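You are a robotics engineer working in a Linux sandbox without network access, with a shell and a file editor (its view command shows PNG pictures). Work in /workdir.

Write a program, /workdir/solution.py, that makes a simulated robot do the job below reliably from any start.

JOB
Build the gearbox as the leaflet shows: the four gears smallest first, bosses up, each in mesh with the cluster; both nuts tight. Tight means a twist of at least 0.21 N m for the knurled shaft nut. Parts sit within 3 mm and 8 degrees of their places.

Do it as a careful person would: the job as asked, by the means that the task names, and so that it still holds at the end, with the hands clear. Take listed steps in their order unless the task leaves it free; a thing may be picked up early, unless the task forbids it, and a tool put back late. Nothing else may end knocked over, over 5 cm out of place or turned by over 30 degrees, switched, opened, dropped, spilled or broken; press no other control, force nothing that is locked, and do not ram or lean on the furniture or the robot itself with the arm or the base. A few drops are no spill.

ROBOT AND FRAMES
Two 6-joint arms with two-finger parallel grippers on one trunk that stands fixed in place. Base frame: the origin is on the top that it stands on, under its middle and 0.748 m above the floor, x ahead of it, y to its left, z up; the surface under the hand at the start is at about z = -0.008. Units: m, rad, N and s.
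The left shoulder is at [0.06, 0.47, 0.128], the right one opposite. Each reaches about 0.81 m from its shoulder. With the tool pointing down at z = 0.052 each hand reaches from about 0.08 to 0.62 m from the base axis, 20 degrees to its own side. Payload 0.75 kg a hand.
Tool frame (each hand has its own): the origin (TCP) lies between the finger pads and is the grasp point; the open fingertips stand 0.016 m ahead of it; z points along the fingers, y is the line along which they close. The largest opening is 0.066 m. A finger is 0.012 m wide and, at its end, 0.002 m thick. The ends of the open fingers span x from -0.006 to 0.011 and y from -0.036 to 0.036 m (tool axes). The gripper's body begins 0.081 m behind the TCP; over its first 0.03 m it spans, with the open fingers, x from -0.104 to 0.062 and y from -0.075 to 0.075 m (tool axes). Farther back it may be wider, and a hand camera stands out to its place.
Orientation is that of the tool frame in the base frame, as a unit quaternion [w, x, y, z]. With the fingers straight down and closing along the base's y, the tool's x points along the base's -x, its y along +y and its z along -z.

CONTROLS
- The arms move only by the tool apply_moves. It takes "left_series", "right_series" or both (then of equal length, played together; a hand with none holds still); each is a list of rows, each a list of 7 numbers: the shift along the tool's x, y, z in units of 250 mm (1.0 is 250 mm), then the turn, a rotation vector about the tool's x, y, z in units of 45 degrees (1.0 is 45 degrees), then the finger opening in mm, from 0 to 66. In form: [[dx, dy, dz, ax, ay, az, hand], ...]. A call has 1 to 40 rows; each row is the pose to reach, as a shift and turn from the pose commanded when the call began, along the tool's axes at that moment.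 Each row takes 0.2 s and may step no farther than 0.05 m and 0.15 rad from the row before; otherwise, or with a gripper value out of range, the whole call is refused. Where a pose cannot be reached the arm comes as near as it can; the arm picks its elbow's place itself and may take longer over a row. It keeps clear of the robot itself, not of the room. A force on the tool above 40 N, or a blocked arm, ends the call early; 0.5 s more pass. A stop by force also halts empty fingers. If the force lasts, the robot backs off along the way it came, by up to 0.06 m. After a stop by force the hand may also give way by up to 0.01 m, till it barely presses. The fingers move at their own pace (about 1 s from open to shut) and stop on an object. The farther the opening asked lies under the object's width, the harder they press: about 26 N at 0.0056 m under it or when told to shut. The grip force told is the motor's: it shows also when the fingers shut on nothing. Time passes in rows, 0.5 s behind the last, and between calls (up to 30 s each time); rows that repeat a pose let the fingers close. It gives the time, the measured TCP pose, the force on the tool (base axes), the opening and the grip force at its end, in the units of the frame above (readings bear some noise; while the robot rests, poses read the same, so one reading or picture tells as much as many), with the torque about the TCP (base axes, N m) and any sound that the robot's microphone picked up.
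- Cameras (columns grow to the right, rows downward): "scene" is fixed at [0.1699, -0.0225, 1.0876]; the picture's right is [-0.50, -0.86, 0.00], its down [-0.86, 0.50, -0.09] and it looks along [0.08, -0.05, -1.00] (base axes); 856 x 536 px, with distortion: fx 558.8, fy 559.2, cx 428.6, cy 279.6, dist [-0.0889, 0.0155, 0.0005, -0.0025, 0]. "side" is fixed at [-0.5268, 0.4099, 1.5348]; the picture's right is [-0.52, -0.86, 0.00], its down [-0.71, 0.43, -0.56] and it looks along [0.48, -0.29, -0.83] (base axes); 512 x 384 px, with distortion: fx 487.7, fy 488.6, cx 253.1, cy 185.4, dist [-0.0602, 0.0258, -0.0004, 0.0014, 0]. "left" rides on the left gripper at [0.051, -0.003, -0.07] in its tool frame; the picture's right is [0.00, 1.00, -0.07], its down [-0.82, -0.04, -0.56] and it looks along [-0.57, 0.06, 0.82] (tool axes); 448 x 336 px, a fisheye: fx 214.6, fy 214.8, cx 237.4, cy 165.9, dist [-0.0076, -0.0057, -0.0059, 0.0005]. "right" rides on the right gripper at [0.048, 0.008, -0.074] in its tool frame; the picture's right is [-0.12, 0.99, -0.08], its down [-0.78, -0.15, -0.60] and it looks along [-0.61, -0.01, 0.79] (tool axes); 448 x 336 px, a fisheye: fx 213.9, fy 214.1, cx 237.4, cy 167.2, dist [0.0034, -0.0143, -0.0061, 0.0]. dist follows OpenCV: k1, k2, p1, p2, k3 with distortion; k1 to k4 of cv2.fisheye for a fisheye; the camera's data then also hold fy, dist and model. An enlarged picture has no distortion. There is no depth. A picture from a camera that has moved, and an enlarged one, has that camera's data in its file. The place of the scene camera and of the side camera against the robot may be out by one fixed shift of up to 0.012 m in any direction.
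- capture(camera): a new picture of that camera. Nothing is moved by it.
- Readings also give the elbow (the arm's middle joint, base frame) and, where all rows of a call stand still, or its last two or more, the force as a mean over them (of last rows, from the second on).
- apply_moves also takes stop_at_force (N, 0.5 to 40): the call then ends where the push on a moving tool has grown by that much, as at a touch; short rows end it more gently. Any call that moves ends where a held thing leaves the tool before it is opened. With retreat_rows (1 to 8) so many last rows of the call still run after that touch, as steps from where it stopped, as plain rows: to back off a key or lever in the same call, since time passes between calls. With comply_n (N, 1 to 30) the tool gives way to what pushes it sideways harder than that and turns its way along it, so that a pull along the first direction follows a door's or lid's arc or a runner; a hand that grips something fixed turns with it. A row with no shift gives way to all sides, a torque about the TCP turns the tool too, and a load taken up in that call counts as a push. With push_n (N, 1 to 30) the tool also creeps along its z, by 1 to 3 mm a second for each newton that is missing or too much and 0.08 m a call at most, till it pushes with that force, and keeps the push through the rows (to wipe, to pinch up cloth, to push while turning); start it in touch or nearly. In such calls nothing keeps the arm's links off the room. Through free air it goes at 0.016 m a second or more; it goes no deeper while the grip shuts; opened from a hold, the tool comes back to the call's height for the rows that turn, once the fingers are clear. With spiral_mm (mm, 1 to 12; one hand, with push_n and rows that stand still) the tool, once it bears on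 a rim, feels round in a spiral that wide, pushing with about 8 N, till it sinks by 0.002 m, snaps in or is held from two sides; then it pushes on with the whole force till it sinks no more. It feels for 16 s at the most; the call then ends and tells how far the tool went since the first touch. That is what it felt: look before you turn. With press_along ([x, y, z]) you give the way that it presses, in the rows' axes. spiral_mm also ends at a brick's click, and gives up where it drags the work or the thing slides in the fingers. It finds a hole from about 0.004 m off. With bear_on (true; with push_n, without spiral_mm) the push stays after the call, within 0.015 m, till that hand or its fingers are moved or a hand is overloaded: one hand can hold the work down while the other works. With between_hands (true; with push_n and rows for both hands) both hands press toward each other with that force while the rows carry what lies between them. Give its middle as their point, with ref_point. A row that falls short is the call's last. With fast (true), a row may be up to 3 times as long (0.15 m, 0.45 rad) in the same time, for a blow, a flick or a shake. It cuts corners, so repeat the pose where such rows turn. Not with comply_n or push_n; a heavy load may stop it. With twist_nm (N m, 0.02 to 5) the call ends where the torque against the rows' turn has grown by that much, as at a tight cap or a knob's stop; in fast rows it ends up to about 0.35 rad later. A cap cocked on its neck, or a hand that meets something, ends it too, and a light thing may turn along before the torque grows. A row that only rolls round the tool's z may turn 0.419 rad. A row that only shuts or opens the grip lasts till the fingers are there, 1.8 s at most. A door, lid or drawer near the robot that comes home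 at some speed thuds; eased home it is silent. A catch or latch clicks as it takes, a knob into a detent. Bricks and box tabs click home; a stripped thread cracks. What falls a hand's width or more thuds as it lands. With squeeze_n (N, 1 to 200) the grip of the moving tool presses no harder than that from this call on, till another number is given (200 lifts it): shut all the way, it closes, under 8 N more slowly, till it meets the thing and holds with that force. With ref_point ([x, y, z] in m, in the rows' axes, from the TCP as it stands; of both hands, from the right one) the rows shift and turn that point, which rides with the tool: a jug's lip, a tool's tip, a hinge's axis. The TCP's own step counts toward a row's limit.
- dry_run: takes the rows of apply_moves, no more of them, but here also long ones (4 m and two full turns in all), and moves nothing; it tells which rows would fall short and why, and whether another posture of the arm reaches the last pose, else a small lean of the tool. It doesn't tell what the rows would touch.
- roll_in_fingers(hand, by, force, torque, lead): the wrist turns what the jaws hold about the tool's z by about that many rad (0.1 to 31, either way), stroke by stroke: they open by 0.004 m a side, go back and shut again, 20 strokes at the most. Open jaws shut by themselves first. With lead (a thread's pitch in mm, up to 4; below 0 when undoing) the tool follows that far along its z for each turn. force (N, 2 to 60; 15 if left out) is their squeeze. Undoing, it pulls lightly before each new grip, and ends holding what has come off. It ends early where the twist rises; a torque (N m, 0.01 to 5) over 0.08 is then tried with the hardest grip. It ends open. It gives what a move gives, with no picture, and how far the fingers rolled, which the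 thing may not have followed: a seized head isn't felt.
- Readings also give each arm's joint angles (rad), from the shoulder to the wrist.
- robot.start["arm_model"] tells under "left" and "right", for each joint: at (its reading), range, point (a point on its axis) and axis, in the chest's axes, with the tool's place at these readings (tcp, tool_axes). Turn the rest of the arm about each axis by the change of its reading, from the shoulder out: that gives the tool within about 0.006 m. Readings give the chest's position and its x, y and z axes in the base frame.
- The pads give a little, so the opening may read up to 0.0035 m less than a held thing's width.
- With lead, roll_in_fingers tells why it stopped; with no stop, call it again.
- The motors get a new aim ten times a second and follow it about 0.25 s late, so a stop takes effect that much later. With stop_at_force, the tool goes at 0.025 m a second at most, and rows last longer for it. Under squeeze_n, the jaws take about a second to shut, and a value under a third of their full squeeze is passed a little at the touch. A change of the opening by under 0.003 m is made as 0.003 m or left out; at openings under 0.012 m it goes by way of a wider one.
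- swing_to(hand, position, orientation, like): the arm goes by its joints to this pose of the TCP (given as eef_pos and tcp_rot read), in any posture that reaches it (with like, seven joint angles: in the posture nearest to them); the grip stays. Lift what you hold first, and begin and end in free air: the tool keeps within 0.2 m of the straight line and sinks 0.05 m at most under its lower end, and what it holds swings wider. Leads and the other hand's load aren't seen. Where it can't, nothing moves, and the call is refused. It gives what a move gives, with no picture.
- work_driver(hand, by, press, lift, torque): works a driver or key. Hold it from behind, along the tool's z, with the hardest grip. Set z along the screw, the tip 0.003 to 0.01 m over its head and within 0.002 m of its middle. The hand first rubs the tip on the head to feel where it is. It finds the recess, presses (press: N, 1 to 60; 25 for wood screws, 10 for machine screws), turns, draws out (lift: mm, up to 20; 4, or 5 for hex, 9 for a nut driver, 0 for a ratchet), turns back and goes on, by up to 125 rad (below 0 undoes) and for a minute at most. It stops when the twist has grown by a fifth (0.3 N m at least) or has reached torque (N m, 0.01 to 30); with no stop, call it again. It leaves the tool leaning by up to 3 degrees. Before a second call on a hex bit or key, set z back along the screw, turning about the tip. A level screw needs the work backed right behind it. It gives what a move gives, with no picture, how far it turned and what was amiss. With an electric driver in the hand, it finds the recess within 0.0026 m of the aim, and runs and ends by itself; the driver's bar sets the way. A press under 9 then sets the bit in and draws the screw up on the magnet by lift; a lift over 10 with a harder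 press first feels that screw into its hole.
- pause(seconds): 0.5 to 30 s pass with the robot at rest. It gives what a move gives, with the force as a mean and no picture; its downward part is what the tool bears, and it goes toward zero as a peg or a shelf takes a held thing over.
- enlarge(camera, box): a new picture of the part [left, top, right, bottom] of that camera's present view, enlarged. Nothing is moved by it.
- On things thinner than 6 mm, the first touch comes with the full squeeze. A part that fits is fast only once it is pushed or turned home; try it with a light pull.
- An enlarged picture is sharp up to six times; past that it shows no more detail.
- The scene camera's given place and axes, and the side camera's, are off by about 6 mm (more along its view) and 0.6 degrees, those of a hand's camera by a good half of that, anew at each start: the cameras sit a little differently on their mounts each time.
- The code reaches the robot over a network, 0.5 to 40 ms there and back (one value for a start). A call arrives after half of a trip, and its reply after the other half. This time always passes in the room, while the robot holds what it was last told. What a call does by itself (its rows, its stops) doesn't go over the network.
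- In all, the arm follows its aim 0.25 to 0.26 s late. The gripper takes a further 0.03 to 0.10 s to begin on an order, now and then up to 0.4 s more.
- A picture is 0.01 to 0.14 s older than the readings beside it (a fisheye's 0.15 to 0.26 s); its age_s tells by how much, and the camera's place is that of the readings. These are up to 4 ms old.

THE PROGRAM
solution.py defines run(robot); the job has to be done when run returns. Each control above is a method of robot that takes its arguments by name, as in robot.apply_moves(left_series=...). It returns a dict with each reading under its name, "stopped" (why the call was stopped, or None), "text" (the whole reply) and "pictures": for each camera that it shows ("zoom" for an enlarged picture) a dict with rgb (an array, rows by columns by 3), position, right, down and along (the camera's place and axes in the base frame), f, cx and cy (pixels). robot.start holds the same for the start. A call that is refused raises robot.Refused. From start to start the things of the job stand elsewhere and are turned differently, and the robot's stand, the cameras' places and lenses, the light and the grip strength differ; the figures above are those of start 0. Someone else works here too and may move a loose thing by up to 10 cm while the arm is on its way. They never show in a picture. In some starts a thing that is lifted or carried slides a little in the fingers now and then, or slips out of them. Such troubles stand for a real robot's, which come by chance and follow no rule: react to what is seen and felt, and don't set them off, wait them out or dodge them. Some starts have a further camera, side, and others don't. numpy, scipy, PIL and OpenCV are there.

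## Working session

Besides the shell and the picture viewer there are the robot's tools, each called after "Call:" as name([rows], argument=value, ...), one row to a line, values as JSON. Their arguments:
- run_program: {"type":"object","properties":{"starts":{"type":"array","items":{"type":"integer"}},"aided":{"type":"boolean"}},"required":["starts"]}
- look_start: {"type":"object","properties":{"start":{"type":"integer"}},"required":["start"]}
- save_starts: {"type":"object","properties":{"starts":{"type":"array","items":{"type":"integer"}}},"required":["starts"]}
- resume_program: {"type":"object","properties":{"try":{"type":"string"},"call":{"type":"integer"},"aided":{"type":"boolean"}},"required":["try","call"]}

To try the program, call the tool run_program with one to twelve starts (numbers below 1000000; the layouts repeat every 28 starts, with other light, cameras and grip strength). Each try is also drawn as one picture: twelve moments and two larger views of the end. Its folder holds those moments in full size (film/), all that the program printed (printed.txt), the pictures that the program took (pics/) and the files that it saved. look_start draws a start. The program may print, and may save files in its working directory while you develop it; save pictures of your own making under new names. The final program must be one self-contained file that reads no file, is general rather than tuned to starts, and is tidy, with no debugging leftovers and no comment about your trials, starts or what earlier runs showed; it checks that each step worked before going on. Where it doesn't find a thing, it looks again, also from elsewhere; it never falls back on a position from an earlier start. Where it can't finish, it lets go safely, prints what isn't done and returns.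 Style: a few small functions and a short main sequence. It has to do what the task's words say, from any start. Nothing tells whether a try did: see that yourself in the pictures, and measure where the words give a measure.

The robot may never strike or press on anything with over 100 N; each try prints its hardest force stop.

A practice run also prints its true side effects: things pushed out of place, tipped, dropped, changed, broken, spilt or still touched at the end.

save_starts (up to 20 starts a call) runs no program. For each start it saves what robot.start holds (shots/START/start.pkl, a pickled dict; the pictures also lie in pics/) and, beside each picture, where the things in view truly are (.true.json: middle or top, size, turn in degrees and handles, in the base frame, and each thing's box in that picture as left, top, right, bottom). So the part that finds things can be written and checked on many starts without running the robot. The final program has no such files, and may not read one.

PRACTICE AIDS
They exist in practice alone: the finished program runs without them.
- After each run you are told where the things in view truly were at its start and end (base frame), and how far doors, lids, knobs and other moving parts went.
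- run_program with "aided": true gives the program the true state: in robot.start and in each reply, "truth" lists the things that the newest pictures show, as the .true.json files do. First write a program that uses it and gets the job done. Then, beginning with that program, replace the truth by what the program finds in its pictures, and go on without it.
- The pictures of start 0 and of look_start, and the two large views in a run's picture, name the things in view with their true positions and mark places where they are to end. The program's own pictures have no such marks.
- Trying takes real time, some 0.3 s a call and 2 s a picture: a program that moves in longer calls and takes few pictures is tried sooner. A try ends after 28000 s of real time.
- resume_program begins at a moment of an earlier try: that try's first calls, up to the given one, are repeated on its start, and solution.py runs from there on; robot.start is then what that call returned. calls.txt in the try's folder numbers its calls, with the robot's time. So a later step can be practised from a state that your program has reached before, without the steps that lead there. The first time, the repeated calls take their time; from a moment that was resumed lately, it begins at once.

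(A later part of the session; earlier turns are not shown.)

```bash
cd /workdir/dev && cat p5_job.py
```

```text
# ---------------------------------------------------------------- looking with the hands

SEATED = 2.5 * MM
LOOKOUTS = [(0.17, 0.08), (0.13, 0.25), (0.40, 0.10), (0.40, 0.32), (0.33, 0.52)]


def look_round(arm, place, radius):
    """Views of a place from three sides, taken high over it."""
    bearing, views = heading(place - arm.shoulder), []
    arm.opening = WIDE_OPEN
    for turn, tilt in ((-60, 10), (0, 0), (70, 10)):
        yaw = bearing + turn * DEG
        arm.travel(arm.lifted(pointing_down(place - 25 * MM * level_way(yaw), yaw, tilt * DEG)))
        views.append(arm.close_up(place, radius))
    return views


def look_out(kit, arm):
    """Views of the bench on an arm's own side."""
    views = []
    for x, y in LOOKOUTS:
        place = np.array([x, y * arm.outward, kit.bench.z])
        arm.travel(arm.lifted(pointing_down(place + UP * 0.22, heading(place - arm.shoulder), -10 * DEG)))
        views.append(arm.close_up(place, 0.17))
    return views


def examine(kit, arm, shape, sighting):
    """Finds out at what height along the line of a sighting a part lies, and at what slant."""
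    lid = frame(UP * shape.height * kit.unit)
    top = sighting.pose @ lid
    highest = 130 if norm(gap(kit.plate, top)[:2]) < 0.1 else 45
    tops = [meet_level(sighting.eye, top[:3, 3] - sighting.eye, kit.bench.z + (shape.height + rise) * kit.unit)
            for rise in range(0, highest, 5)]
    views = look_round(arm, tops[len(tops) // 2], (shape.radius + 15 + highest / 3) * kit.unit)
    slants = [np.zeros(3)] + [level_way(way * DEG) * slant * DEG for slant in (12, 24) for way in range(0, 360, 45)]
    yaws = heading(top[:3, 0]) + (np.zeros(1) if shape.round else np.arange(-6, 7, 2) * DEG)
    best = best_of(search_together(views, shape, kit.unit, frame(place, slant) @ inv(lid), 6 * MM, 0.9 * MM, yaws)
                   .best(1 - 0.2 * norm(slant)) for place, slant in product(tops, slants))
    fitted, _ = fit_edges(views, apply(inv(lid), shape.edges(kit.unit)), best.pose @ lid,
                          [2 * MM, 2 * MM, 3 * MM, 5 * DEG, 5 * DEG, 2 * DEG, 0])
    best.pose = fitted @ inv(lid)
    log('  examine', f'{best.score:.2f}', best.pose[:3, 3] * 1e3, best.pose[:2, 2] / DEG, [shot(f'examine{i}', v, apply(best.pose, shape.edges(kit.unit))) for i, v in enumerate(views)])  #D
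    if best.pose[2, 3] < kit.bench.z + 3.5 * MM:
        best.pose = frame([*best.pose[:2, 3], kit.bench.z], UP * heading(best.pose[:3, 0]))
    return best


def find(kit, arms, part):
    """Looks for a part whose place is not known: with the scene camera, then with each hand."""
    for arm in arms:
        arm.park()
    kit.bench.photograph()
    kit.map_clutter()
    decoys = []
    for scout in (None, *arms):
        views = look_out(kit, scout) if scout else [kit.bench.view]
        for _ in range(3):
            sighting = kit.spot(part, views, (0, 20, 35) if scout else (0, 35, 70, 105), decoys)
            log('  candidate', f'{sighting.score:.2f}', sighting.pose[:3, 3] * 1e3)  #D
            if sighting.score < 0.28:
                break
            closer = examine(kit, nearest(arms, sighting.pose[:3, 3]), part.shape, sighting)
            if closer.score > 0.45:
                part.pose = closer.pose
                return
            decoys.append(sighting.pose)
    raise Setback('it is nowhere to be seen')


def inspect(kit, arm, part):
    """Measures the place of a part under the hand."""
    view = arm.close_up(apply(part.pose, UP * part.shape.height / 2 * kit.unit), part.shape.radius * kit.unit + 15 * MM)
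    shape = part.shape.plain().seen_from(view, part.pose, kit.unit)
    yaws = [0] if shape.round else np.arange(-20, 21, 2) * DEG
    sighting = Search(view, shape, kit.unit, part.pose, 15 * MM, 0.5 * MM, yaws).best()
    edges = shape.edges(kit.unit)
    fitted, _ = fit_edges([view], edges, sighting.pose, [MM, MM, 0, 0, 0, 2 * DEG, 0])
    log('  inspect', f'{sighting.score:.2f}', gap(part.pose, fitted)[:2] * 1e3, shot('inspect', view, apply(fitted, edges)))  #D
    if sighting.score < 0.38:
        part.pose, part.lost_at = None, part.pose
        raise Setback('it is not where it was seen')
    part.pose = fitted


def behind_fingers(arm, view, points):
    """Which points the fingers hide in a hand's view."""
    eye, points = apply(inv(arm.pose), view.pose[:3, 3]), apply(inv(arm.pose), points)
    hidden = np.zeros(len(points), bool)
    for side, depth in product((-1, 1), (0, 3 * MM, 6 * MM, 15 * MM, 30 * MM)):
        share = (side * (arm.width / 2 + depth) - eye[1]) / (points[:, 1] - eye[1] + 1e-9)
        x, _, z = (eye + share[:, None] * (points - eye)).T
        back = FINGERTIP + MM - z
        hidden |= (0 < share) & (share < 1.05) & (back > max(0, 2 * depth - 12 * MM)) & (abs(x - 3 * MM) < 6 * MM + back / 4)
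    return hidden


def sense_grip(kit, grip, part):
    """The pose of the held part in the tool frame."""
    arm, shape, upright = grip.arm, part.shape.plain(), frame(turn=UP * grip.yaw)
    feel(kit, arm, part.shape)
    meant = arm.pose @ inv(grip.tool(kit, part.shape, upright)) @ upright
    view = arm.close_up(apply(meant, UP * (shape.height * 0.7 - 2) * kit.unit), (shape.radius + 9) * kit.unit)
    shape, pivot = shape.seen_from(view, meant, kit.unit), frame(UP * (shape.height - 4) * kit.unit)
    sway = 12 if part.shape in (CLUSTER, BRIDGE) else 0
    sighting = best_of(Search(view, shape, kit.unit, meant @ pivot @ frame(UP * slide * MM, (0, lean * DEG, 0)) @ inv(pivot),
                              np.array([9, 3]) * MM, (0.6 if sway else 0.35) * MM).best(1 - abs(slide) / 150)
                       for slide in np.arange(-9, 5, 3 if sway else 1.5) for lean in np.arange(-sway, sway + 1, 1.5))
    edges = shape.edges(kit.unit)
    edges = edges[~behind_fingers(arm, view, apply(sighting.pose, edges[:, 0]))]
    fitted, _ = fit_edges([view], apply(inv(pivot), edges), sighting.pose @ pivot,
                          [2 * MM, 1 * MM, 2 * MM, sway / 24 * DEG, sway / 4 * DEG, 2 * DEG, 0])
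    pose = fitted @ inv(pivot)
    log('  held', f'{sighting.score:.2f} w {(arm.width - shape.width * kit.unit) * 1e3:.1f}', (untwist(inv(meant) @ pose) * [1e3, 1e3, 1e3, 57.3, 57.3, 57.3])[:5 if sway else 3], shot('held', view, apply(pose, edges)))  #D
    if sighting.score < 0.3:
        raise Setback('it sits askew in the fingers')
    return inv(arm.pose) @ pose @ frame(turn=UP * -untwist(inv(meant) @ pose)[5] * shape.round)


def sense_plate(kit, arm, view, screen=None, radius=0.0):
    """By how much the plate seems shifted to an arm in its present posture; a held disc may screen a part of it."""
    top = kit.on_shaft(0, STUD_TOP)
    edges = apply(kit.plate, LANDMARKS * kit.unit)
    edges, eye = edges[~behind_fingers(arm, view, edges[:, 0])], view.pose[:3, 3]
    if screen is not None:
        edges = edges[norm(meet_level(eye, edges[:, 0] - eye, screen[2]) - screen, axis=1) > radius]
    edges = apply(inv(top), edges)
    fitted, _ = fit_edges([view], edges, top, [0.4 * MM, 0.4 * MM, 0.4 * MM, 0.1 * DEG, 0.1 * DEG, 0.1 * DEG, 0])
    log('  plate', gap(top, fitted)[:3] * 1e3, shot('plate', view, apply(fitted, edges)))  #D
    return fitted @ inv(top)


def sense_seat(kit, part):
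    """Looks for a part along its shaft from the side, and notes its pose. Tells whether it sits on its seat."""
    grip, arm, seat = part.grip, part.grip.arm, kit.on_shaft(part.shaft, part.seat)
    back = level_way(grip.yaw) * (55 - 70 * np.sin(grip.tilt)) * MM
    arm.opening = WIDE_OPEN
    arm.travel(arm.lifted(pointing_down(seat[:3, 3] - back, grip.yaw, grip.tilt)))
    shift = sense_plate(kit, arm, arm.picture())
    view = arm.close_up(kit.on_shaft(part.shaft, (part.seat + STUD_TOP) / 2)[:3, 3], 70 * MM)
    view.pose = inv(shift) @ view.pose
    shape = part.shape.plain().seen_from(view, seat, kit.unit)
    sighting = best_of(Search(view, shape, kit.unit, raised(seat, rise * kit.unit), 4 * MM, 0.6 * MM).best(1 - rise / 400)
                       for rise in np.arange(0, STUD_TOP + 3 - part.seat, 3))
    top = apply(seat, UP * shape.height * kit.unit)
    ray = apply(sighting.pose, UP * shape.height * kit.unit) - sighting.eye
    miss = sighting.eye + ray * norm((top - sighting.eye)[:2]) / norm(ray[:2]) - top
    log('  seat', f'{sighting.score:.2f}', miss * 1e3, shot('seat', view, apply(sighting.pose, shape.edges(kit.unit))))  #D
    if sighting.score < 0.25 or part.shape is SHIM and boss_is_bare(kit, view, seat):
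        part.pose, part.threaded, part.lost_at = None, False, seat
        raise Setback('it is not on its shaft')
    part.pose = raised(seat, miss[2])
    return norm(miss) < SEATED * (1.6 if part.shape in (WASHER, COLLAR, NUT) else 1)


def boss_is_bare(kit, view, seat):
    """Whether the inner edge of the coloured ring shows on the gear under a seat."""
    log('  bare', Search(view, Shape([loop(0, 13.1)], 14, 0), kit.unit, seat, 2 * MM, 0.5 * MM).best().score)  #D
    return Search(view, Shape([loop(0, 13.1)], 14, 0), kit.unit, seat, 2 * MM, 0.5 * MM).best().score > 0.5


# ---------------------------------------------------------------- handling

def feel(kit, arm, shape):
    if abs(arm.width - shape.width * kit.unit + 1.3 * MM) > 2.7 * MM:
        raise Setback('it is not between the fingers')


def take_hold(kit, grip, part):
    arm, shape = grip.arm, part.shape
    tool = grip.tool(kit, shape, part.pose)
    tool = raised(tool, max(0, kit.bench.z - 3 * MM - apply(tool, (0, 0, FINGERTIP))[2]))
    arm.grip(shape.width * kit.unit + 14 * MM)
    arm.descend(frame(part.pose[:3, 2] * (shape.height - shape.tips + 6) * kit.unit) @ tool, 1.7 * MM)
    if shape.tips < 0:
        arm.move(tool, stride=0.006, touching=True)
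    else:
        arm.descend(tool, 1.7 * MM)
    log('  at grip', gap(arm.pose, tool)[:3] * 1e3)  #D
    arm.grip(0)
    feel(kit, arm, shape)


def let_go(kit, arm):
    """Opens the fingers a little and draws the hand straight up, clear of the studs where it is near them."""
    arm.grip(min(max(arm.width, 20 * MM) + 12 * MM, WIDE_OPEN) if arm.opening == 0 else arm.opening)
    arm.hanging = 0
    to_top = gap(arm.pose, kit.on_shaft(0, STUD_TOP + 35))
    arm.move(raised(arm.pose, max(to_top[2], 5 * MM) if norm(to_top[:2]) < 60 * MM else HOVER), stride=0.02)


def pick_up(kit, grip, part):
    arm, part.grip, part.tried = grip.arm, grip, (*part.tried, grip)
    arm.opening = WIDE_OPEN
    arm.travel(raised(grip.tool(kit, part.shape, part.pose), HOVER))
    inspect(kit, arm, part)
    take_hold(kit, grip, part)
    part.pose, part.tried, arm.hanging = None, (), max(0, part.shape.tips) * kit.unit
    arm.move(raised(arm.pose, HOVER))


def set_down(kit, grip, part, spot):
    arm, tool = grip.arm, grip.tool(kit, part.shape, spot)
    tool = raised(tool, max(0, -part.shape.tips) * kit.unit)
    arm.travel(raised(tool, HOVER))
    arm.descend(raised(tool, 14 * MM), 3 * MM)
    arm.move(raised(tool, -2 * MM), stride=0.005, touching=True)
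    part.pose = frame(spot[:3, 3], UP * yaw_of(tool))
    let_go(kit, arm)


def sink(arm, held, seat, goal, meshing=False):
    """Lowers the held part along its shaft to a height over its seat. Tells whether it got there.

    Where it catches it is lifted a little and turned by a third of a tooth, and, unless it is teeth that catch, jiggled.
    """
    def at(height, aside=(0, 0, 0)):
        return frame(aside + UP * height) @ seat @ inv(held)

    catches = 0
    while catches < 14:
        height = (inv(seat) @ arm.pose @ held)[2, 3]
        if height < goal + 2.2 * MM:
            return True
        aim = max(goal, height - 15 * MM) - 3 * MM
        arm.move(at(aim), stride=0.006, touching=True)
        offset = gap(seat, arm.pose @ held)[:3]
        log('  sink', f'{aim * 1e3:.0f}', offset * 1e3, '' if offset[2] < aim + 8 * MM else 'caught')  #D
        if offset[2] < max(goal + 2.2 * MM, (height + aim) / 2):
            seat = frame(np.r_[offset[:2] * max(0, 1 - 1.5 * MM / norm(offset[:2])), 0]) @ seat
            continue
        catches, height = catches + 1, offset[2]
        seat = seat @ frame(turn=UP * 2.7 * DEG * meshing * (1 if catches < 8 else -1))
        star = [level_way(catches + corner * 6 * np.pi / 7) * (1.5 + (catches - 1) % 3) * MM for corner in range(7)]
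        asides = [np.zeros(3)] + (star + [np.zeros(3)] if height > 9 * MM or not meshing else [])
        arm.move(at(height + 6 * MM), *(at(max(goal - 3 * MM, height - 6 * MM), aside) for aside in asides),
                 stride=0.003, touching=True)
        log('  hop', gap(seat, arm.pose @ held)[:3] * 1e3)  #D
    return False


def slide_down(kit, part, held, seat):
    """Takes a part that is held on or over its shaft as far down as the hand can follow, and lets it go."""
    arm = part.grip.arm
    lowest = THREAD_TOP if part.shape is NUT else lowest_hold(part) + (6 if part.shape is SHIM else 0)
    if not sink(arm, held, seat, (lowest - part.seat) * kit.unit, part.shape.loops is BOSS):
        raise Setback('it catches on its shaft')
    if part.shape is NUT:
        arm.roll(STROKE / 2 - max(0, arm.joints[5]), 0.25, twist_nm=0.15)
    let_go(kit, arm)


def thread_on(kit, grip, part):
    arm, tool = grip.arm, grip.tool(kit, part.shape, kit.on_shaft(part.shaft, STUD_TOP))
    arm.travel(raised(tool, 20 * MM))
    part.grip, part.threaded = grip, True
    held = sense_grip(kit, grip, part)
    shift = sense_plate(kit, arm, arm.picture(), apply(arm.pose @ held, UP * 5 * MM), (part.shape.radius + 4) * kit.unit)
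    top = frame((shift @ kit.on_shaft(part.shaft, STUD_TOP))[:3, 3], UP * yaw_of(tool))
    arm.descend(raised(top, 6 * MM) @ inv(held), 0.9 * MM, held[:3, 3])
    slide_down(kit, part, held, raised(top, (part.seat - STUD_TOP) * kit.unit))


def reseat(kit, part):
    """Grips a part that stands too high on its shaft and takes it farther down."""
    arm, tool = part.grip.arm, part.grip.tool(kit, part.shape, kit.on_shaft(part.shaft, STUD_TOP))
    if gap(part.pose, kit.on_shaft(part.shaft, lowest_hold(part)))[2] > SEATED:
        raise Setback('it is off its seat, and too low to be gripped')
    arm.travel(raised(tool, 15 * MM))
    take_hold(kit, part.grip, part)
    standing = frame(part.pose[:3, 3], UP * yaw_of(tool))
    seat = frame(kit.on_shaft(part.shaft, part.seat)[:3, 3], UP * yaw_of(tool))
    slide_down(kit, part, inv(arm.pose) @ standing, seat)


STROKE = 4.4
TIGHT = 0.3


def pinch_axis(kit, arm, tips, width, roll, squeeze):
    """Closes the fingers round a place on a shaft's axis, with the last joint at a given angle."""
    def centred():
        return pointing_down(tips[:3, 3], yaw_of(arm.pose)) @ frame((-0.7 * MM, 0, -FINGERTIP))

    arm.grip(width * kit.unit + 18 * MM)
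    for rolled in (False, True, True, True):
        if norm(gap(arm.pose, centred())[:3] * [1, 1, 0.7]) > (1.6 if rolled else 4) * MM:
            arm.move(centred(), stride=0.01)
        if not rolled:
            arm.roll(roll - arm.joints[5])
    log('  pinch', gap(arm.pose, centred())[:3] * 1e3)  #D
    arm.grip(0, squeeze)


def over_shaft(kit, arms, part):
    top = kit.on_shaft(part.shaft, STUD_TOP + 35)[:3, 3]
    arm = nearest(arms, top)
    arm.travel(pointing_down(top, heading(top - arm.shoulder)))
    return arm


def centre_shim(kit, arms, part):
    """The boss under the shim is hardly wider than it, so gripping the boss from two sides centres the shim."""
    arm = over_shaft(kit, arms, part)
    for roll in (-0.8, 0.8):
        pinch_axis(kit, arm, kit.on_shaft(part.shaft, part.seat - 4), SHIM.width, roll, 10)
    let_go(kit, arm)


def screw_down(kit, arms, part):
    """Runs a nut down with a light grip; where it stalls, turns it slowly with the hardest grip until it is tight."""
    arm, tips, stalled = over_shaft(kit, arms, part), kit.on_shaft(part.shaft, part.seat + 6), False
    for _ in range(18):
        pinch_axis(kit, arm, tips, NUT.width, -0.6 if stalled else -STROKE / 2, 200 if stalled else 15)
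        feel(kit, arm, NUT)
        if stalled and 'torque' in arm.roll(1.15, 0.03, twist_nm=TIGHT):
            part.tight = True
            break
        stalled = not stalled and bool(arm.roll(STROKE, 0.25, twist_nm=0.15))
        log('  stroke', f'{arm.joints[5]:.1f} w {arm.width * 1e3:.1f}', gap(tips, arm.pose)[:2] * 1e3)  #D
    log('  tight', f'{arm.joints[5]:.2f} w {arm.width * 1e3:.1f}', gap(tips, arm.pose)[:2] * 1e3, arm.robot.last[arm.side + '_ft_torque'], arm.robot.last[arm.side + '_finger_force'])  #D
    let_go(kit, arm)


# ---------------------------------------------------------------- the job

def advance(kit, arms, part):
    """Takes the next step with a part. Tells whether it is seen to be in its place."""
    if part.threaded:
        if sense_seat(kit, part) and (part.tight or part.shape is not NUT):
            return True
        if part.shape is NUT:
            screw_down(kit, arms, part)
        elif part.shape is SHIM:
            centre_shim(kit, arms, part)
        else:
            reseat(kit, part)
    elif part.pose is None:
        find(kit, arms, part)
    else:
        take, deliver, spot = plan(kit, arms, part)
        pick_up(kit, take, part)
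        if spot is None:
            thread_on(kit, deliver, part)
        else:
            set_down(kit, deliver, part, spot)
    return False


def free_hand(kit, arm, part):
    """After a setback: lets a part go where it rests or is threaded, and otherwise sets it down on a free spot."""
    arm.grip(0)
    lifted = part.pose is None
    well_on = part.threaded and gap(arm.pose, kit.on_shaft(part.shaft, STUD_TOP + part.shape.tips))[2] > 0
    if arm.holding and lifted and not well_on:
        part.threaded = False
        set_down(kit, *way_aside(kit, part))
        return
    if lifted:
        part.lost_at = frame([*arm.pose[:2, 3], kit.bench.z])
    let_go(kit, arm)


def mount(kit, arms, part):
    for _ in range(16):
        try:
            for arm in arms:
                if arm.opening == 0:
                    free_hand(kit, arm, part)
            if advance(kit, arms, part):
                return
        except (Setback, kit.bench.robot.Refused) as setback:
            print(f'{part.name}: {setback}')
            log('SETBACK', str(setback)[:70], [arm.pose[:3, 3] * 1e3 for arm in arms if not arm.parked])  #D
    for arm in arms:
        if arm.opening == 0:
            free_hand(kit, arm, part)
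    raise Setback(f'the {part.name} could not be put in its place')


def survey(bench, arms):
    """Calibrates the arms and finds the plate and the parts."""
    for arm in arms:
        arm.park()
    bench.photograph()
    calibrate(bench, arms)
    kit = Kit(bench)
    kit.spot_plate()
    kit.measure_plate(look_round(nearest(arms, kit.plate[:3, 3]), kit.on_shaft(0, 70)[:3, 3], 0.1))
    kit.spot_parts()
    kit.map_clutter()
    return kit


def run(robot):
    robot = Rec(robot)  #D
    bench = Bench(robot)
    arms = left, right = Arm(robot, 'left', bench), Arm(robot, 'right', bench)
    left.other, right.other = right, left
    missing = [part.name for part in leaflet_order()]
    try:
        kit = survey(bench, arms)
        for part in kit.parts:
            checkpoint(part.name, kit, arms)  #D
            mount(kit, arms, part)
            missing.remove(part.name)
        print('The gearbox is built.')
    except (Setback, robot.Refused) as setback:
        print(f'Stopped: {setback}. Not done: {", ".join(missing)}.')
    for arm in arms:
        arm.park()
    log('END', missing, robot.clock); robot.capture(camera='scene')  #D
```

```bash
cd /workdir/dev && cat p3_sight.py; cat rec.py resume.py
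```

```text
# ---------------------------------------------------------------- shapes, and how they are found in pictures

def loop(z, radius, straight=(0, 0), middle=(0, 0)):
    """The short edges, as pairs of points, that make up a level circle or a box with rounded corners."""
    angles = (np.arange(97) + 0.5) * np.pi / 48
    way = np.c_[np.cos(angles), np.sin(angles)]
    corners = np.c_[way * radius + np.sign(way) * straight + middle, np.full(97, z)]
    length = np.r_[0, np.cumsum(norm(np.diff(corners, axis=0), axis=1))]
    marks = np.linspace(0, length[-1], int(length[-1] / 2) + 40)
    points = np.transpose([np.interp(marks, length, column) for column in corners.T])
    return np.stack([points[:-1], points[1:]], 1)


def flanks(z, count, radius):
    """The edges of a ring of teeth where they cross the pitch circle."""
    angles = (np.arange(2 * count) + 0.5) * np.pi / count
    way = np.c_[np.cos(angles), np.sin(angles), 0 * angles]
    return np.stack([way * (radius - 0.5), way * (radius + 0.5)], 1) + UP * z


@dataclass(eq=False)
class Shape:
    """A kind of thing, in millimetres at the kit's nominal size, about the middle of its underside."""
    loops: list
    radius: float
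    height: float
    width: float = 0       # where the fingers hold it
    tips: float = 0        # and how high their tips then are
    teeth: tuple = ()      # height, count, pitch radius
    feet: tuple = ()       # lower edges of its walls, running with the outside on their right
    round: bool = True

    def seen_from(self, view, pose, unit):
        """The shape with those of its lower edges that face the camera."""
        eye = apply(inv(pose), view.pose[:3, 3]) / unit
        facing = [foot[np.cross(eye - foot[:, 0], foot[:, 1] - foot[:, 0])[:, 2] > 0] for foot in self.feet]
        return replace(self, loops=self.loops + facing, feet=())

    def plain(self):
        """The shape for slanting views, in which a gear's boss is a surer mark than its teeth."""
        return replace(self, teeth=(), radius=20) if self.loops is BOSS else self

    def edges(self, unit):
        return np.concatenate(self.loops + ([flanks(*self.teeth)] if self.teeth else [])) * unit


def ring(bore, radius, height, tips, *feet):
    return Shape([loop(height, bore), loop(height, radius)], radius, height, 2 * radius, tips, feet=feet)


def gear(count):
    return Shape(BOSS, count + 2, 18, 38.4, 10, (8.5, count, count))


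BOSS = [loop(17.7, 9.95), loop(18.2, 13.1), loop(18.2, 16.85), loop(17.7, 18.8)]
WASHER = ring(6.1, 14, 3, -6, loop(0.3, 14), loop(0.3, 6.1)[:, ::-1])
SHIM = ring(10.3, 18, 3, -6, loop(0.3, 18), loop(0.3, 10.3)[:, ::-1])
COLLAR = ring(9.85, 13.5, 14, 2, loop(0.6, 13.5))
NUT = ring(5.3, 13.8, 14, 2, loop(2.5, 13.8))
CLUSTER = Shape([loop(86, 5.9), loop(86, 8.2)], 44, 86, 18.3, 74, (7.3, 55, 42.6))
BRIDGE = Shape([loop(12, 1, (47, 15)), loop(12, 5.9, middle=(30, 0)), loop(12, 5.9, middle=(-30, 0))],
               51, 12, 32, 2, feet=(loop(0, 1, (47, 15)),), round=False)
THIN, THICK, THREAD_TOP, STUD_TOP = 30, -30, 132, 136.7
STUDS = [loop(STUD_TOP, 4.05, middle=(shaft, 0)) for shaft in (THIN, THICK)]
SHAFTS = Shape(STUDS + [loop(108.5, 9.5, middle=(THICK, 0)), loop(111.5, 7.6, middle=(THICK, 0))], 40, STUD_TOP)
PLATE = Shape([loop(10, 1, (118.5, 68), (-2.2, 0)), loop(21, 30.5, (53, 24), (-2, 0))], 141, 22, round=False)
BOLTS = [loop(11.9, 8.4, middle=bolt) for bolt in product((-108.4, 104.5), (-56.25, 56.25))]
LANDMARKS = np.concatenate(PLATE.loops[:1] + BOLTS + STUDS)


def edge_field(colour):
    """Each cell's edge direction as a complex number with the angle doubled, so that light and dark may swap."""
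    smooth = blur(colour, 0.7)
    slope = (cv2.Sobel(smooth, -1, 0, 1) + 1j * cv2.Sobel(smooth, -1, 1, 0)) / 8
    strength = np.sqrt((abs(slope) ** 2).mean(2)) + 1e-6
    return (slope ** 2).mean(2) / (strength * (strength + 0.04))


def correlate(field, cells, weights):
    """For each cell of a field, the weighted mean of the field at the given offsets from it."""
    half = int(abs(cells).max()) + 2
    kernel = np.zeros((2 * half + 1,) * 2, np.float32)
    for corner in product((0, 1), repeat=2):
        near = np.floor(cells).astype(int) + corner
        np.add.at(kernel, tuple((near + half).T), weights * np.prod(1 - abs(near - cells), 1) / len(cells))
    return cv2.filter2D(field.astype(np.float32), -1, kernel, borderType=cv2.BORDER_CONSTANT)


@dataclass
class Sighting:
    score: float
    pose: np.ndarray
    eye: np.ndarray


def best_of(sightings):
    return max(sightings, key=lambda sighting: sighting.score)


class Search:
    """How well a shape would fit a view at each place near the origin of a plane, standing on that plane."""

    def __init__(self, view, shape, unit, plane, reach, pitch, yaws=(0,)):
        self.view, self.unit, self.plane, self.pitch, self.top = view, unit, plane, pitch, shape.height * unit
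        half = np.ceil((np.ones(2) * reach + shape.radius * unit) / pitch + 2) * pitch
        self.places = level_grid(-half, half, 0, pitch)
        self.score, self.yaw = self.match_loops(shape.loops, yaws)
        if shape.teeth:
            wave = self.match_teeth(*shape.teeth)
            self.score, self.yaw = 0.5 * self.score + 0.8 * abs(wave), np.angle(wave) / shape.teeth[1]
        self.score[(abs(self.places[..., :2]) > reach).any(-1)] = 0

    def level(self, z):
        return self.view.flatten(apply(self.plane, self.places + UP * z * self.unit))

    def match_loops(self, loops, yaws):
        edges, levels = np.concatenate(loops), []
        for z in np.unique(edges[:, 0, 2]):
            colour, seen = self.level(z)
            levels.append((edge_field(colour) * seen, edges[edges[:, 0, 2] == z] @ [1, 1j, 0]))
        best, best_yaw = -1, 0
        for yaw in yaws:
            score = 0
            for field, ends in levels:
                ends = ends * np.exp(1j * yaw) * self.unit / self.pitch
                middles, normals = ends.mean(1), -np.exp(2j * np.angle(ends[:, 1] - ends[:, 0])) * len(ends) / len(edges)
                cells = np.c_[middles.real, middles.imag]
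                score = score + correlate(field.real, cells, normals.real) + correlate(field.imag, cells, normals.imag)
            best, best_yaw = np.maximum(score, best), np.where(score > best, yaw, best_yaw)
        return best, best_yaw

    def match_teeth(self, z, count, radius):
        colour, seen = self.level(z)
        grey = colour.mean(2)
        stripes = np.tanh((grey - blur(grey, 2 * MM / self.pitch)) / 0.08) * seen
        angles = np.arange(12 * count) * np.pi / (6 * count)
        cells = np.c_[np.cos(angles), np.sin(angles)] * radius * self.unit / self.pitch
        return correlate(stripes, cells, np.cos(count * angles)) + 1j * correlate(stripes, cells, np.sin(count * angles))

    def apart(self, pose, height):
        """For each place, how far the shape's top would be seen from the top of a thing of that pose and height."""
        eye, top = apply(inv(self.plane), [self.view.pose[:3, 3], apply(pose, UP * height * self.unit)])
        return norm((self.places - meet_level(eye, top - eye, self.top))[..., :2], axis=-1)

    def best(self, weight=1.0):
        score = self.score * weight
        cell = np.unravel_index(score.argmax(), score.shape)
        return Sighting(score[cell], self.plane @ frame(self.places[cell], UP * self.yaw[cell]), self.view.pose[:3, 3])


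def search_together(views, *arguments):
    """A search in which several views have to agree."""
    searches = [Search(view, *arguments) for view in views]
    searches[0].score = np.mean([search.score for search in searches], axis=0)
    return searches[0]


def trace(view, edges, reach):
    """Looks across each edge for its image. Returns the pixels found, and normals as long as each find is sure."""
    ends = view.project(edges)
    middles, along = ends.mean(1), ends[:, 1] - ends[:, 0]
    normals = along[:, ::-1] * [1, -1] / norm(along, axis=1, keepdims=True)
    offsets = np.arange(-2 * reach, 2 * reach + 0.1, 0.2)
    profiles = sample(blur(view.colour, 0.6), middles[:, None] + normals[:, None] * offsets[:, None])
    slope = norm(np.gradient(cv2.GaussianBlur(profiles, (15, 1), 2.5), 0.2, axis=1), axis=2)
    peak = np.pad((slope[:, 1:-1] > slope[:, :-2]) & (slope[:, 1:-1] >= slope[:, 2:]), ((0, 0), (1, 1)))
    sureness = peak * slope / (slope + 12) * np.exp(-0.5 * (offsets / reach) ** 2) * (view.margin(middles) > 2)[:, None]
    return middles + normals * offsets[sureness.argmax(1), None], normals * sureness.max(1)[:, None]


def fit_edges(views, edges, guess, spread, start=None):
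    """Fits a thing's edges to views. spread: how far its pose, in its own axes, and its size may be off the guess."""
    def placed(x, points):
        return apply(guess @ twist(x), points * (1 + x[6]))

    def errors(x):
        points = placed(x, edges.mean(1))
        return np.concatenate([((view.project(points) - pixels) * normals).sum(1)
                               for view, (pixels, normals) in zip(views, traces)])[:, None] / 0.5

    x = np.r_[untwist(inv(guess) @ (guess if start is None else start)), 0]
    for reach in (4, 3, 2, 1.5, 1.5):
        traces = [trace(view, placed(x, edges), reach) for view in views]
        x = robust_fit(errors, np.array(spread) + 1e-6, (reach, reach * 0.7), x)
    return guess @ twist(x), 1 + x[6]

# ---- development recorder ----
import pickle as _pk, time as _tm, os as _os
np.set_printoptions(precision=1, suppress=True, linewidth=200)
_log = open('log.txt', 'w'); _state = {}
def log(*a): print(f"[{_state['rec'].n:3d}]" if _state else '', *a, file=_log, flush=True)
def shot(name, view, edges, size=360):
    """Overlay picture, and the view's pose for offline work."""
    _os.makedirs('ov', exist_ok=True); n = _state['rec'].n
    p = view.project(edges.mean(1)); k = size / max(view.size)
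    im = cv2.resize(view.colour, None, fx=k * 2, fy=k * 2, interpolation=cv2.INTER_CUBIC).clip(0, 255).astype(np.uint8)
    for q in np.clip((p + .5) * k * 2 - .5, -99, 9999): cv2.circle(im, tuple((q * 16).astype(int).tolist()), 16, (0, 255, 0), -1, cv2.LINE_AA, 4)
    cv2.imwrite(f'ov/{n:04d}_{name}.jpg', im[..., ::-1])
    with open('views.pkl', 'ab') as f: _pk.dump((n, name, view.pose), f)
    return ''
def checkpoint(name, kit, arms):
    log('=====', name, _state['rec'].clock)
    plain = lambda o: {k: v for k, v in o.__dict__.items() if isinstance(v, (float, int, bool, str, tuple, type(None))) or isinstance(v, np.ndarray) and v.size < 5e5}
    with open('state.pkl', 'ab') as f: _pk.dump((_state['rec'].n, name, plain(kit), plain(kit.bench), [plain(p) for p in kit.parts], [plain(a) for a in arms]), f)
class Rec:
    def __init__(s, robot):
        s._r, s.start, s.Refused, s.n, s.clock = robot, robot.start, robot.Refused, 0, 0
        s._f = open('calls.pkl', 'wb'); s._dump('start', {}, robot.start, 0); _state['rec'] = s
    def _dump(s, name, kw, r, dt):
        r = dict(r); r['pictures'] = {c: {k: v for k, v in p.items() if k != 'rgb'} for c, p in r.get('pictures', {}).items()}
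        _pk.dump((s.n, name, kw, r, dt), s._f); s._f.flush()
    def __getattr__(s, name):
        def call(**kw):
            t = _tm.time(); s.n += 1
            try: r = getattr(s._r, name)(**kw)
            except s.Refused as e:
                s._dump(name, kw, {'refused': str(e)}, 0); log('REFUSED', name, e); raise
            s._dump(name, kw, r, _tm.time() - t); s.last = r; s.clock = r.get('clock', s.clock)
            odd = {k: v for k, v in r.items() if v is not None and not k.startswith(('left_', 'right_', 'left joints', 'right joints', 'chest', 'text', 'pict', 'truth', 'clock', 'taken')) and 'times' not in k and not k.startswith(('stops so', 'stopped in'))}
            if odd: log('   ..', name, odd)
            return r
        return call

def restore(robot, folder, name):
    import pickle
    from PIL import Image
    folder = '/workdir/runs/' + folder
    first = pickle.load(open(folder + '/calls.pkl', 'rb'))[3]
    for c, p in first['pictures'].items():
        p['rgb'] = np.array(Image.open(f'{folder}/pics/000_{c}.png').convert('RGB'))
    now, robot.start = robot.start, first
    f = open(folder + '/state.pkl', 'rb')
    while True:
        n, nm, K, B, P, A = pickle.load(f)
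        if nm == name: break
    bench = Bench(robot); bench.__dict__.update(B)
    arms = [Arm(robot, side, bench) for side in ('left', 'right')]
    arms[0].other, arms[1].other = arms[::-1]
    kit = Kit(bench); kit.__dict__.update(K); kit.spots = level_grid(bench.LOW, bench.HIGH, bench.z, MM)[::3, ::3]
    for p, d in zip(kit.parts, P): p.__dict__.update({k: v for k, v in d.items() if k in ('pose', 'tight')})
    now = robot.pause(seconds=0.5)
    for a, d in zip(arms, A):
        a.__dict__.update(d); a.note(now); a.opening = 0 if now[f'{a.side}_finger_force'] > 5 else a.width
        a.parked = abs(a.pose[1, 3]) > 0.65
    return kit, arms
```

```bash
cd /workdir/dev && cat ed.py lib.py util.py q1.py mont.py exp5.py; ls /workdir; ls /workdir/runs 2>/dev/null | tail -30
```

```text
def sub(f,a,b,n=1):
    s=open(f).read(); assert s.count(a)>=1,(f,a); assert n==0 or s.count(a)==n,(f,a,s.count(a)); open(f,'w').write(s.replace(a,b))
def between(f,a,b,new):
    s=open(f).read(); i=s.index(a); j=s.index(b,i+1) if b else len(s); open(f,'w').write(s[:i]+new+s[j:])
import pickle, sys, time
from util import *
import os
for _f in ('p1_base.py','p2_arm.py','p3_sight.py','p4_plan.py','p5_job.py'):
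    if os.path.exists('/workdir/dev/'+_f): exec(compile(open('/workdir/dev/'+_f).read(),_f,'exec'))
np.set_printoptions(precision=2, suppress=True, linewidth=200)
def oldview(d):
    v=View.__new__(View); v.colour=np.exp(d['colour'])-12; v.focal=np.ones(2)*d['focal']; v.centre=d['centre']; v.pose=d['pose']; v.lens=None; return v
def loadv(s):
    V,SP,z=pickle.load(open(f'views_{s}.pkl','rb')); return [(t,oldview(d)) for t,d in V],z
def overlay(v,pts,size=440,margin=12,col=(0,255,0)):
    p=v.project(pts.reshape(-1,3)); c=(p.min(0)+p.max(0))/2; h=min((p.max(0)-p.min(0)).max()/2+margin,max(v.size)*.6); k=size/2/h
    im=cv2.warpAffine(v.colour,np.array([[k,0,size/2-k*c[0]],[0,k,size/2-k*c[1]]]),(size,size),flags=cv2.INTER_CUBIC).clip(0,255).astype(np.uint8)
    for q in ((p-c)*k+size/2): cv2.circle(im,tuple((q*16).astype(int).tolist()),14,col,-1,cv2.LINE_AA,4)
    return im
SH={'bronze washer':WASHER,'black shim':SHIM,'spacer collar':COLLAR,'knurled shaft nut':NUT,'stepped gear cluster':CLUSTER,'bearing bridge':BRIDGE,'smallest gear':gear(37),'small gear':gear(41),'large gear':gear(45),'largest gear':gear(48)}
def log(*a): print(*a)
def bench_from(d,z=None,tiles=None):
    R=Replay('/workdir/runs/'+d); B=Bench(R); B.z=-.008 if z is None else z; B.photograph(); return R,B
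def showmap(B,K=None):
    im=np.clip(np.exp(B.colour)-12,0,255).astype(np.uint8).copy()
    if K is not None:
        for m,c in ((K.to_clutter,(0,255,255)),(K.to_tall,(255,0,255))):
            for q in cv2.findContours(np.uint8(m<=0),cv2.RETR_LIST,cv2.CHAIN_APPROX_NONE)[0]: cv2.polylines(im,[q*K.CELL],True,c)
        for p in K.parts:
            if p.pose is not None:
                q=((meet_level(B.view.pose[:3,3],p.pose[:3,3]+UP*min(p.shape.height,14)*K.unit-B.view.pose[:3,3],B.z)[:2]-B.LOW)*1e3).astype(int)[::-1].tolist()
                cv2.circle(im,q,int(p.shape.radius+6),(0,255,0),2); cv2.putText(im,p.name,(q[0]+20,q[1]-15),0,.6,(255,255,0),2)
    return im
def unpickle(f):
    L=[]; f=open(f,'rb')
    while True:
        try: L.append(pickle.load(f))
        except Exception: return L
def shots(d,name):
    """(call, view, checkpoint) of the overlay pictures of that name."""
    R=Replay('/workdir/runs/'+d); S=unpickle(f'/workdir/runs/{d}/state.pkl')
    for n,nm,pose in unpickle(f'/workdir/runs/{d}/views.pkl'):
        if nm==name:
            v=View(next(iter(R.get(n)['pictures'].values()))); v.pose=pose
            yield n,v,[s for s in S if s[0]<n][-1]
import numpy as np, json, glob, pickle, cv2
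from PIL import Image
from mont import mont
def load(f):
    p=json.load(open(f.replace('.png','.json')))
    for k in ('position','right','down','along','dist'):
        if k in p: p[k]=np.array(p[k],float)
    p['rgb']=np.array(Image.open(f).convert('RGB'))
    return p
def proj(p,P):
    d=np.asarray(P,float)-p['position']
    X,Y,Z=d@p['right'],d@p['down'],d@p['along']
    if p.get('model')=='fisheye':
        r=np.hypot(X,Y)+1e-12; th=np.arctan2(r,Z); k=p['dist']; t2=th*th
        td=th*(1+k[0]*t2+k[1]*t2**2+k[2]*t2**3+k[3]*t2**4)
        x,y=X/r*td,Y/r*td
    else:
        x,y=X/Z,Y/Z
        if 'dist' in p:
            k1,k2,p1,p2,k3=p['dist']; r2=x*x+y*y; s=1+k1*r2+k2*r2*r2
            x,y=x*s+2*p1*x*y+p2*(r2+2*x*x), y*s+p1*(r2+2*y*y)+2*p2*x*y
    return np.stack([p['f']*x+p['cx'],p.get('fy',p['f'])*y+p['cy']],-1)
def truth(i):
    T={}
    for f in glob.glob(f'/workdir/shots/{i%28}/pics/*.true.json'):
        for t in json.load(open(f))['things']: T[(t['name'],tuple(t['centre']))]=t
    return list(T.values())
def ortho(p,x0,x1,y0,y1,z,res):
    xs=np.arange(x1,x0,-res); ys=np.arange(y1,y0,-res)
    X,Y=np.meshgrid(xs,ys,indexing='ij')
    uv=proj(p,np.stack([X,Y,np.full_like(X,z)],-1)).astype(np.float32)
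    return cv2.remap(p['rgb'],uv[...,0],uv[...,1],cv2.INTER_LINEAR)
def calls(d):
    L=[]
    with open(d+'/calls.pkl','rb') as f:
        while True:
            try: L.append(pickle.load(f))
            except Exception: break
    F=sorted([f for f in glob.glob(d+'/pics/*.png') if not f.split('/')[-1].startswith('000_')],key=lambda f:int(f.split('/')[-1].split('_')[0]))
    P=[c for c in L if c[1] in('capture','enlarge') and 'refused' not in c[3]]
    if len(F)!=len(P): print('pics',len(F),len(P))
    for c,f in zip(P[::-1],F[::-1]) if len(F)>len(P) else zip(P,F): c[3]['file']=f
    return L
class Replay:
    """Hands out recorded replies in order (skipping to the next call of the asked kind)."""
    class Refused(Exception): pass
    def __init__(s,d):
        s.L=calls(d); s.i=0; s.start=s.L[0][3]
        for c,p in s.start['pictures'].items():
            p['rgb']=np.array(Image.open(f'{d}/pics/000_{c}.png').convert('RGB'))
    def get(s,i):
        r=s.L[i][3]
        if 'file' in r:
            r=dict(r); r['pictures']={c:dict(p,rgb=np.array(Image.open(r['file']).convert('RGB'))) for c,p in r['pictures'].items()}
        return r
    def __getattr__(s,name):
        def call(**kw):
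            s.i+=1
            while s.L[s.i][1]!=name: s.i+=1
            return s.get(s.i)
        return call
from lib import *
def armfor(d,side):
    R=Replay('/workdir/runs/'+d); S=unpickle(f'/workdir/runs/{d}/state.pkl'); a=Arm(R,side,None); a.flaws=S[0][5][side=='right']['flaws']; return R,a
if __name__=='__main__':
  d,side,i0,i1=sys.argv[1:5]; R,a=armfor(d,side); print(a.flaws[:12]/DEG,a.flaws[12:15]*1e3,a.flaws[15:]/DEG)
  for i in range(int(i0),int(i1)):
    r=R.get(i); n,nm,kw=R.L[i][:3]
    if nm=='apply_moves': a.note(r); ex=(len(kw[side+'_series']),r[side+'_force'],r['clock'])
    else:
        p=next(iter(r['pictures'].values())); a.view_of(p); ex={k:v for k,v in p.items() if 'age' in k}
    print(n,nm[:5],a.pose[:3,3]*1e3,np.round(a.joints*1e3).astype(int),ex)
import sys
from PIL import Image, ImageDraw
def mont(files, cols, out='/workdir/pics/m.png', scale=1.0, crop=None, label=True):
    ims=[]
    for f in files:
        m=Image.open(f).convert('RGB') if isinstance(f,str) else (f if isinstance(f,Image.Image) else Image.fromarray(f).convert('RGB'))
        if crop: m=m.crop(crop)
        if scale!=1: m=m.resize((int(m.width*scale),int(m.height*scale)),Image.LANCZOS)
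        if label and isinstance(f,str): ImageDraw.Draw(m).text((3,3),'/'.join(f.split('/')[-3:]).replace('/pics',''),fill=(255,255,0))
        ims.append(m)
    w=max(m.width for m in ims); h=max(m.height for m in ims)
    W=Image.new('RGB',(w*cols,h*((len(ims)+cols-1)//cols)))
    for i,m in enumerate(ims): W.paste(m,((i%cols)*w,(i//cols)*h))
    W.save(out)
if __name__=='__main__':
    mont(sys.argv[4:],int(sys.argv[2]),'/workdir/pics/'+sys.argv[1]+'.png',float(sys.argv[3]))


def run(robot):
    import pickle
    robot = Rec(robot); kit, arms = restore(robot, '018_start64', 'bronze washer'); left, right = arms
    out = {}
    for arm, bearing in ((right, 0), (right, 45), (right, 90)):
        arm.travel(pointing_down(arm.shoulder + level_way(bearing * DEG) * 0.25 + UP * 0.07, bearing * DEG))
        here = next(iter(arm.commands([])))[0]
        for z, roll, tilt, opening in product((-5, 25, 60), (0, 30, 60, 90, 120, 150, 170), (0, 15, 30, 45), (40, 0)):
            if (bearing or not opening) and z > 0 or bearing and not opening: continue
            def pose(r, z):
                xy = (arm.shoulder + level_way(bearing * DEG) * r * MM)[:2]
                return pointing_down([*xy, z * MM], bearing * DEG, -tilt * DEG) @ frame((0, 0, -FINGERTIP), UP * -roll * DEG)
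            poses = [pose(240, 180), pose(240, z), pose(60, z)]
            rows = [[*(untwist(inv(here) @ p) / ([.25] * 3 + [np.pi / 4] * 3)).tolist(), float(opening)] for p in poses]
            try: reply = robot._r.dry_run(**{arm.side + '_series': rows})['text']
            except robot.Refused as e: reply = 'REFUSED ' + str(e)
            out[bearing, z, opening, roll, tilt] = reply
    pickle.dump(out, open('dry.pkl', 'wb'))
__pycache__
dev
pics
runs
shots
solution.py
start0
006_start1
007_start0
007_start2
007_start5
008_start0
008_start2
009_start2
009_start28
010_start0
011_start0
011_start2
011_start3
012_start2
013_start2
014_start2
015_start2
016_start0
017_start0
018_start56
018_start60
018_start63
018_start64
019_start64
020_start64
021_start60
021_start63
021_start64
021_start75
021_start77
022_start64
```

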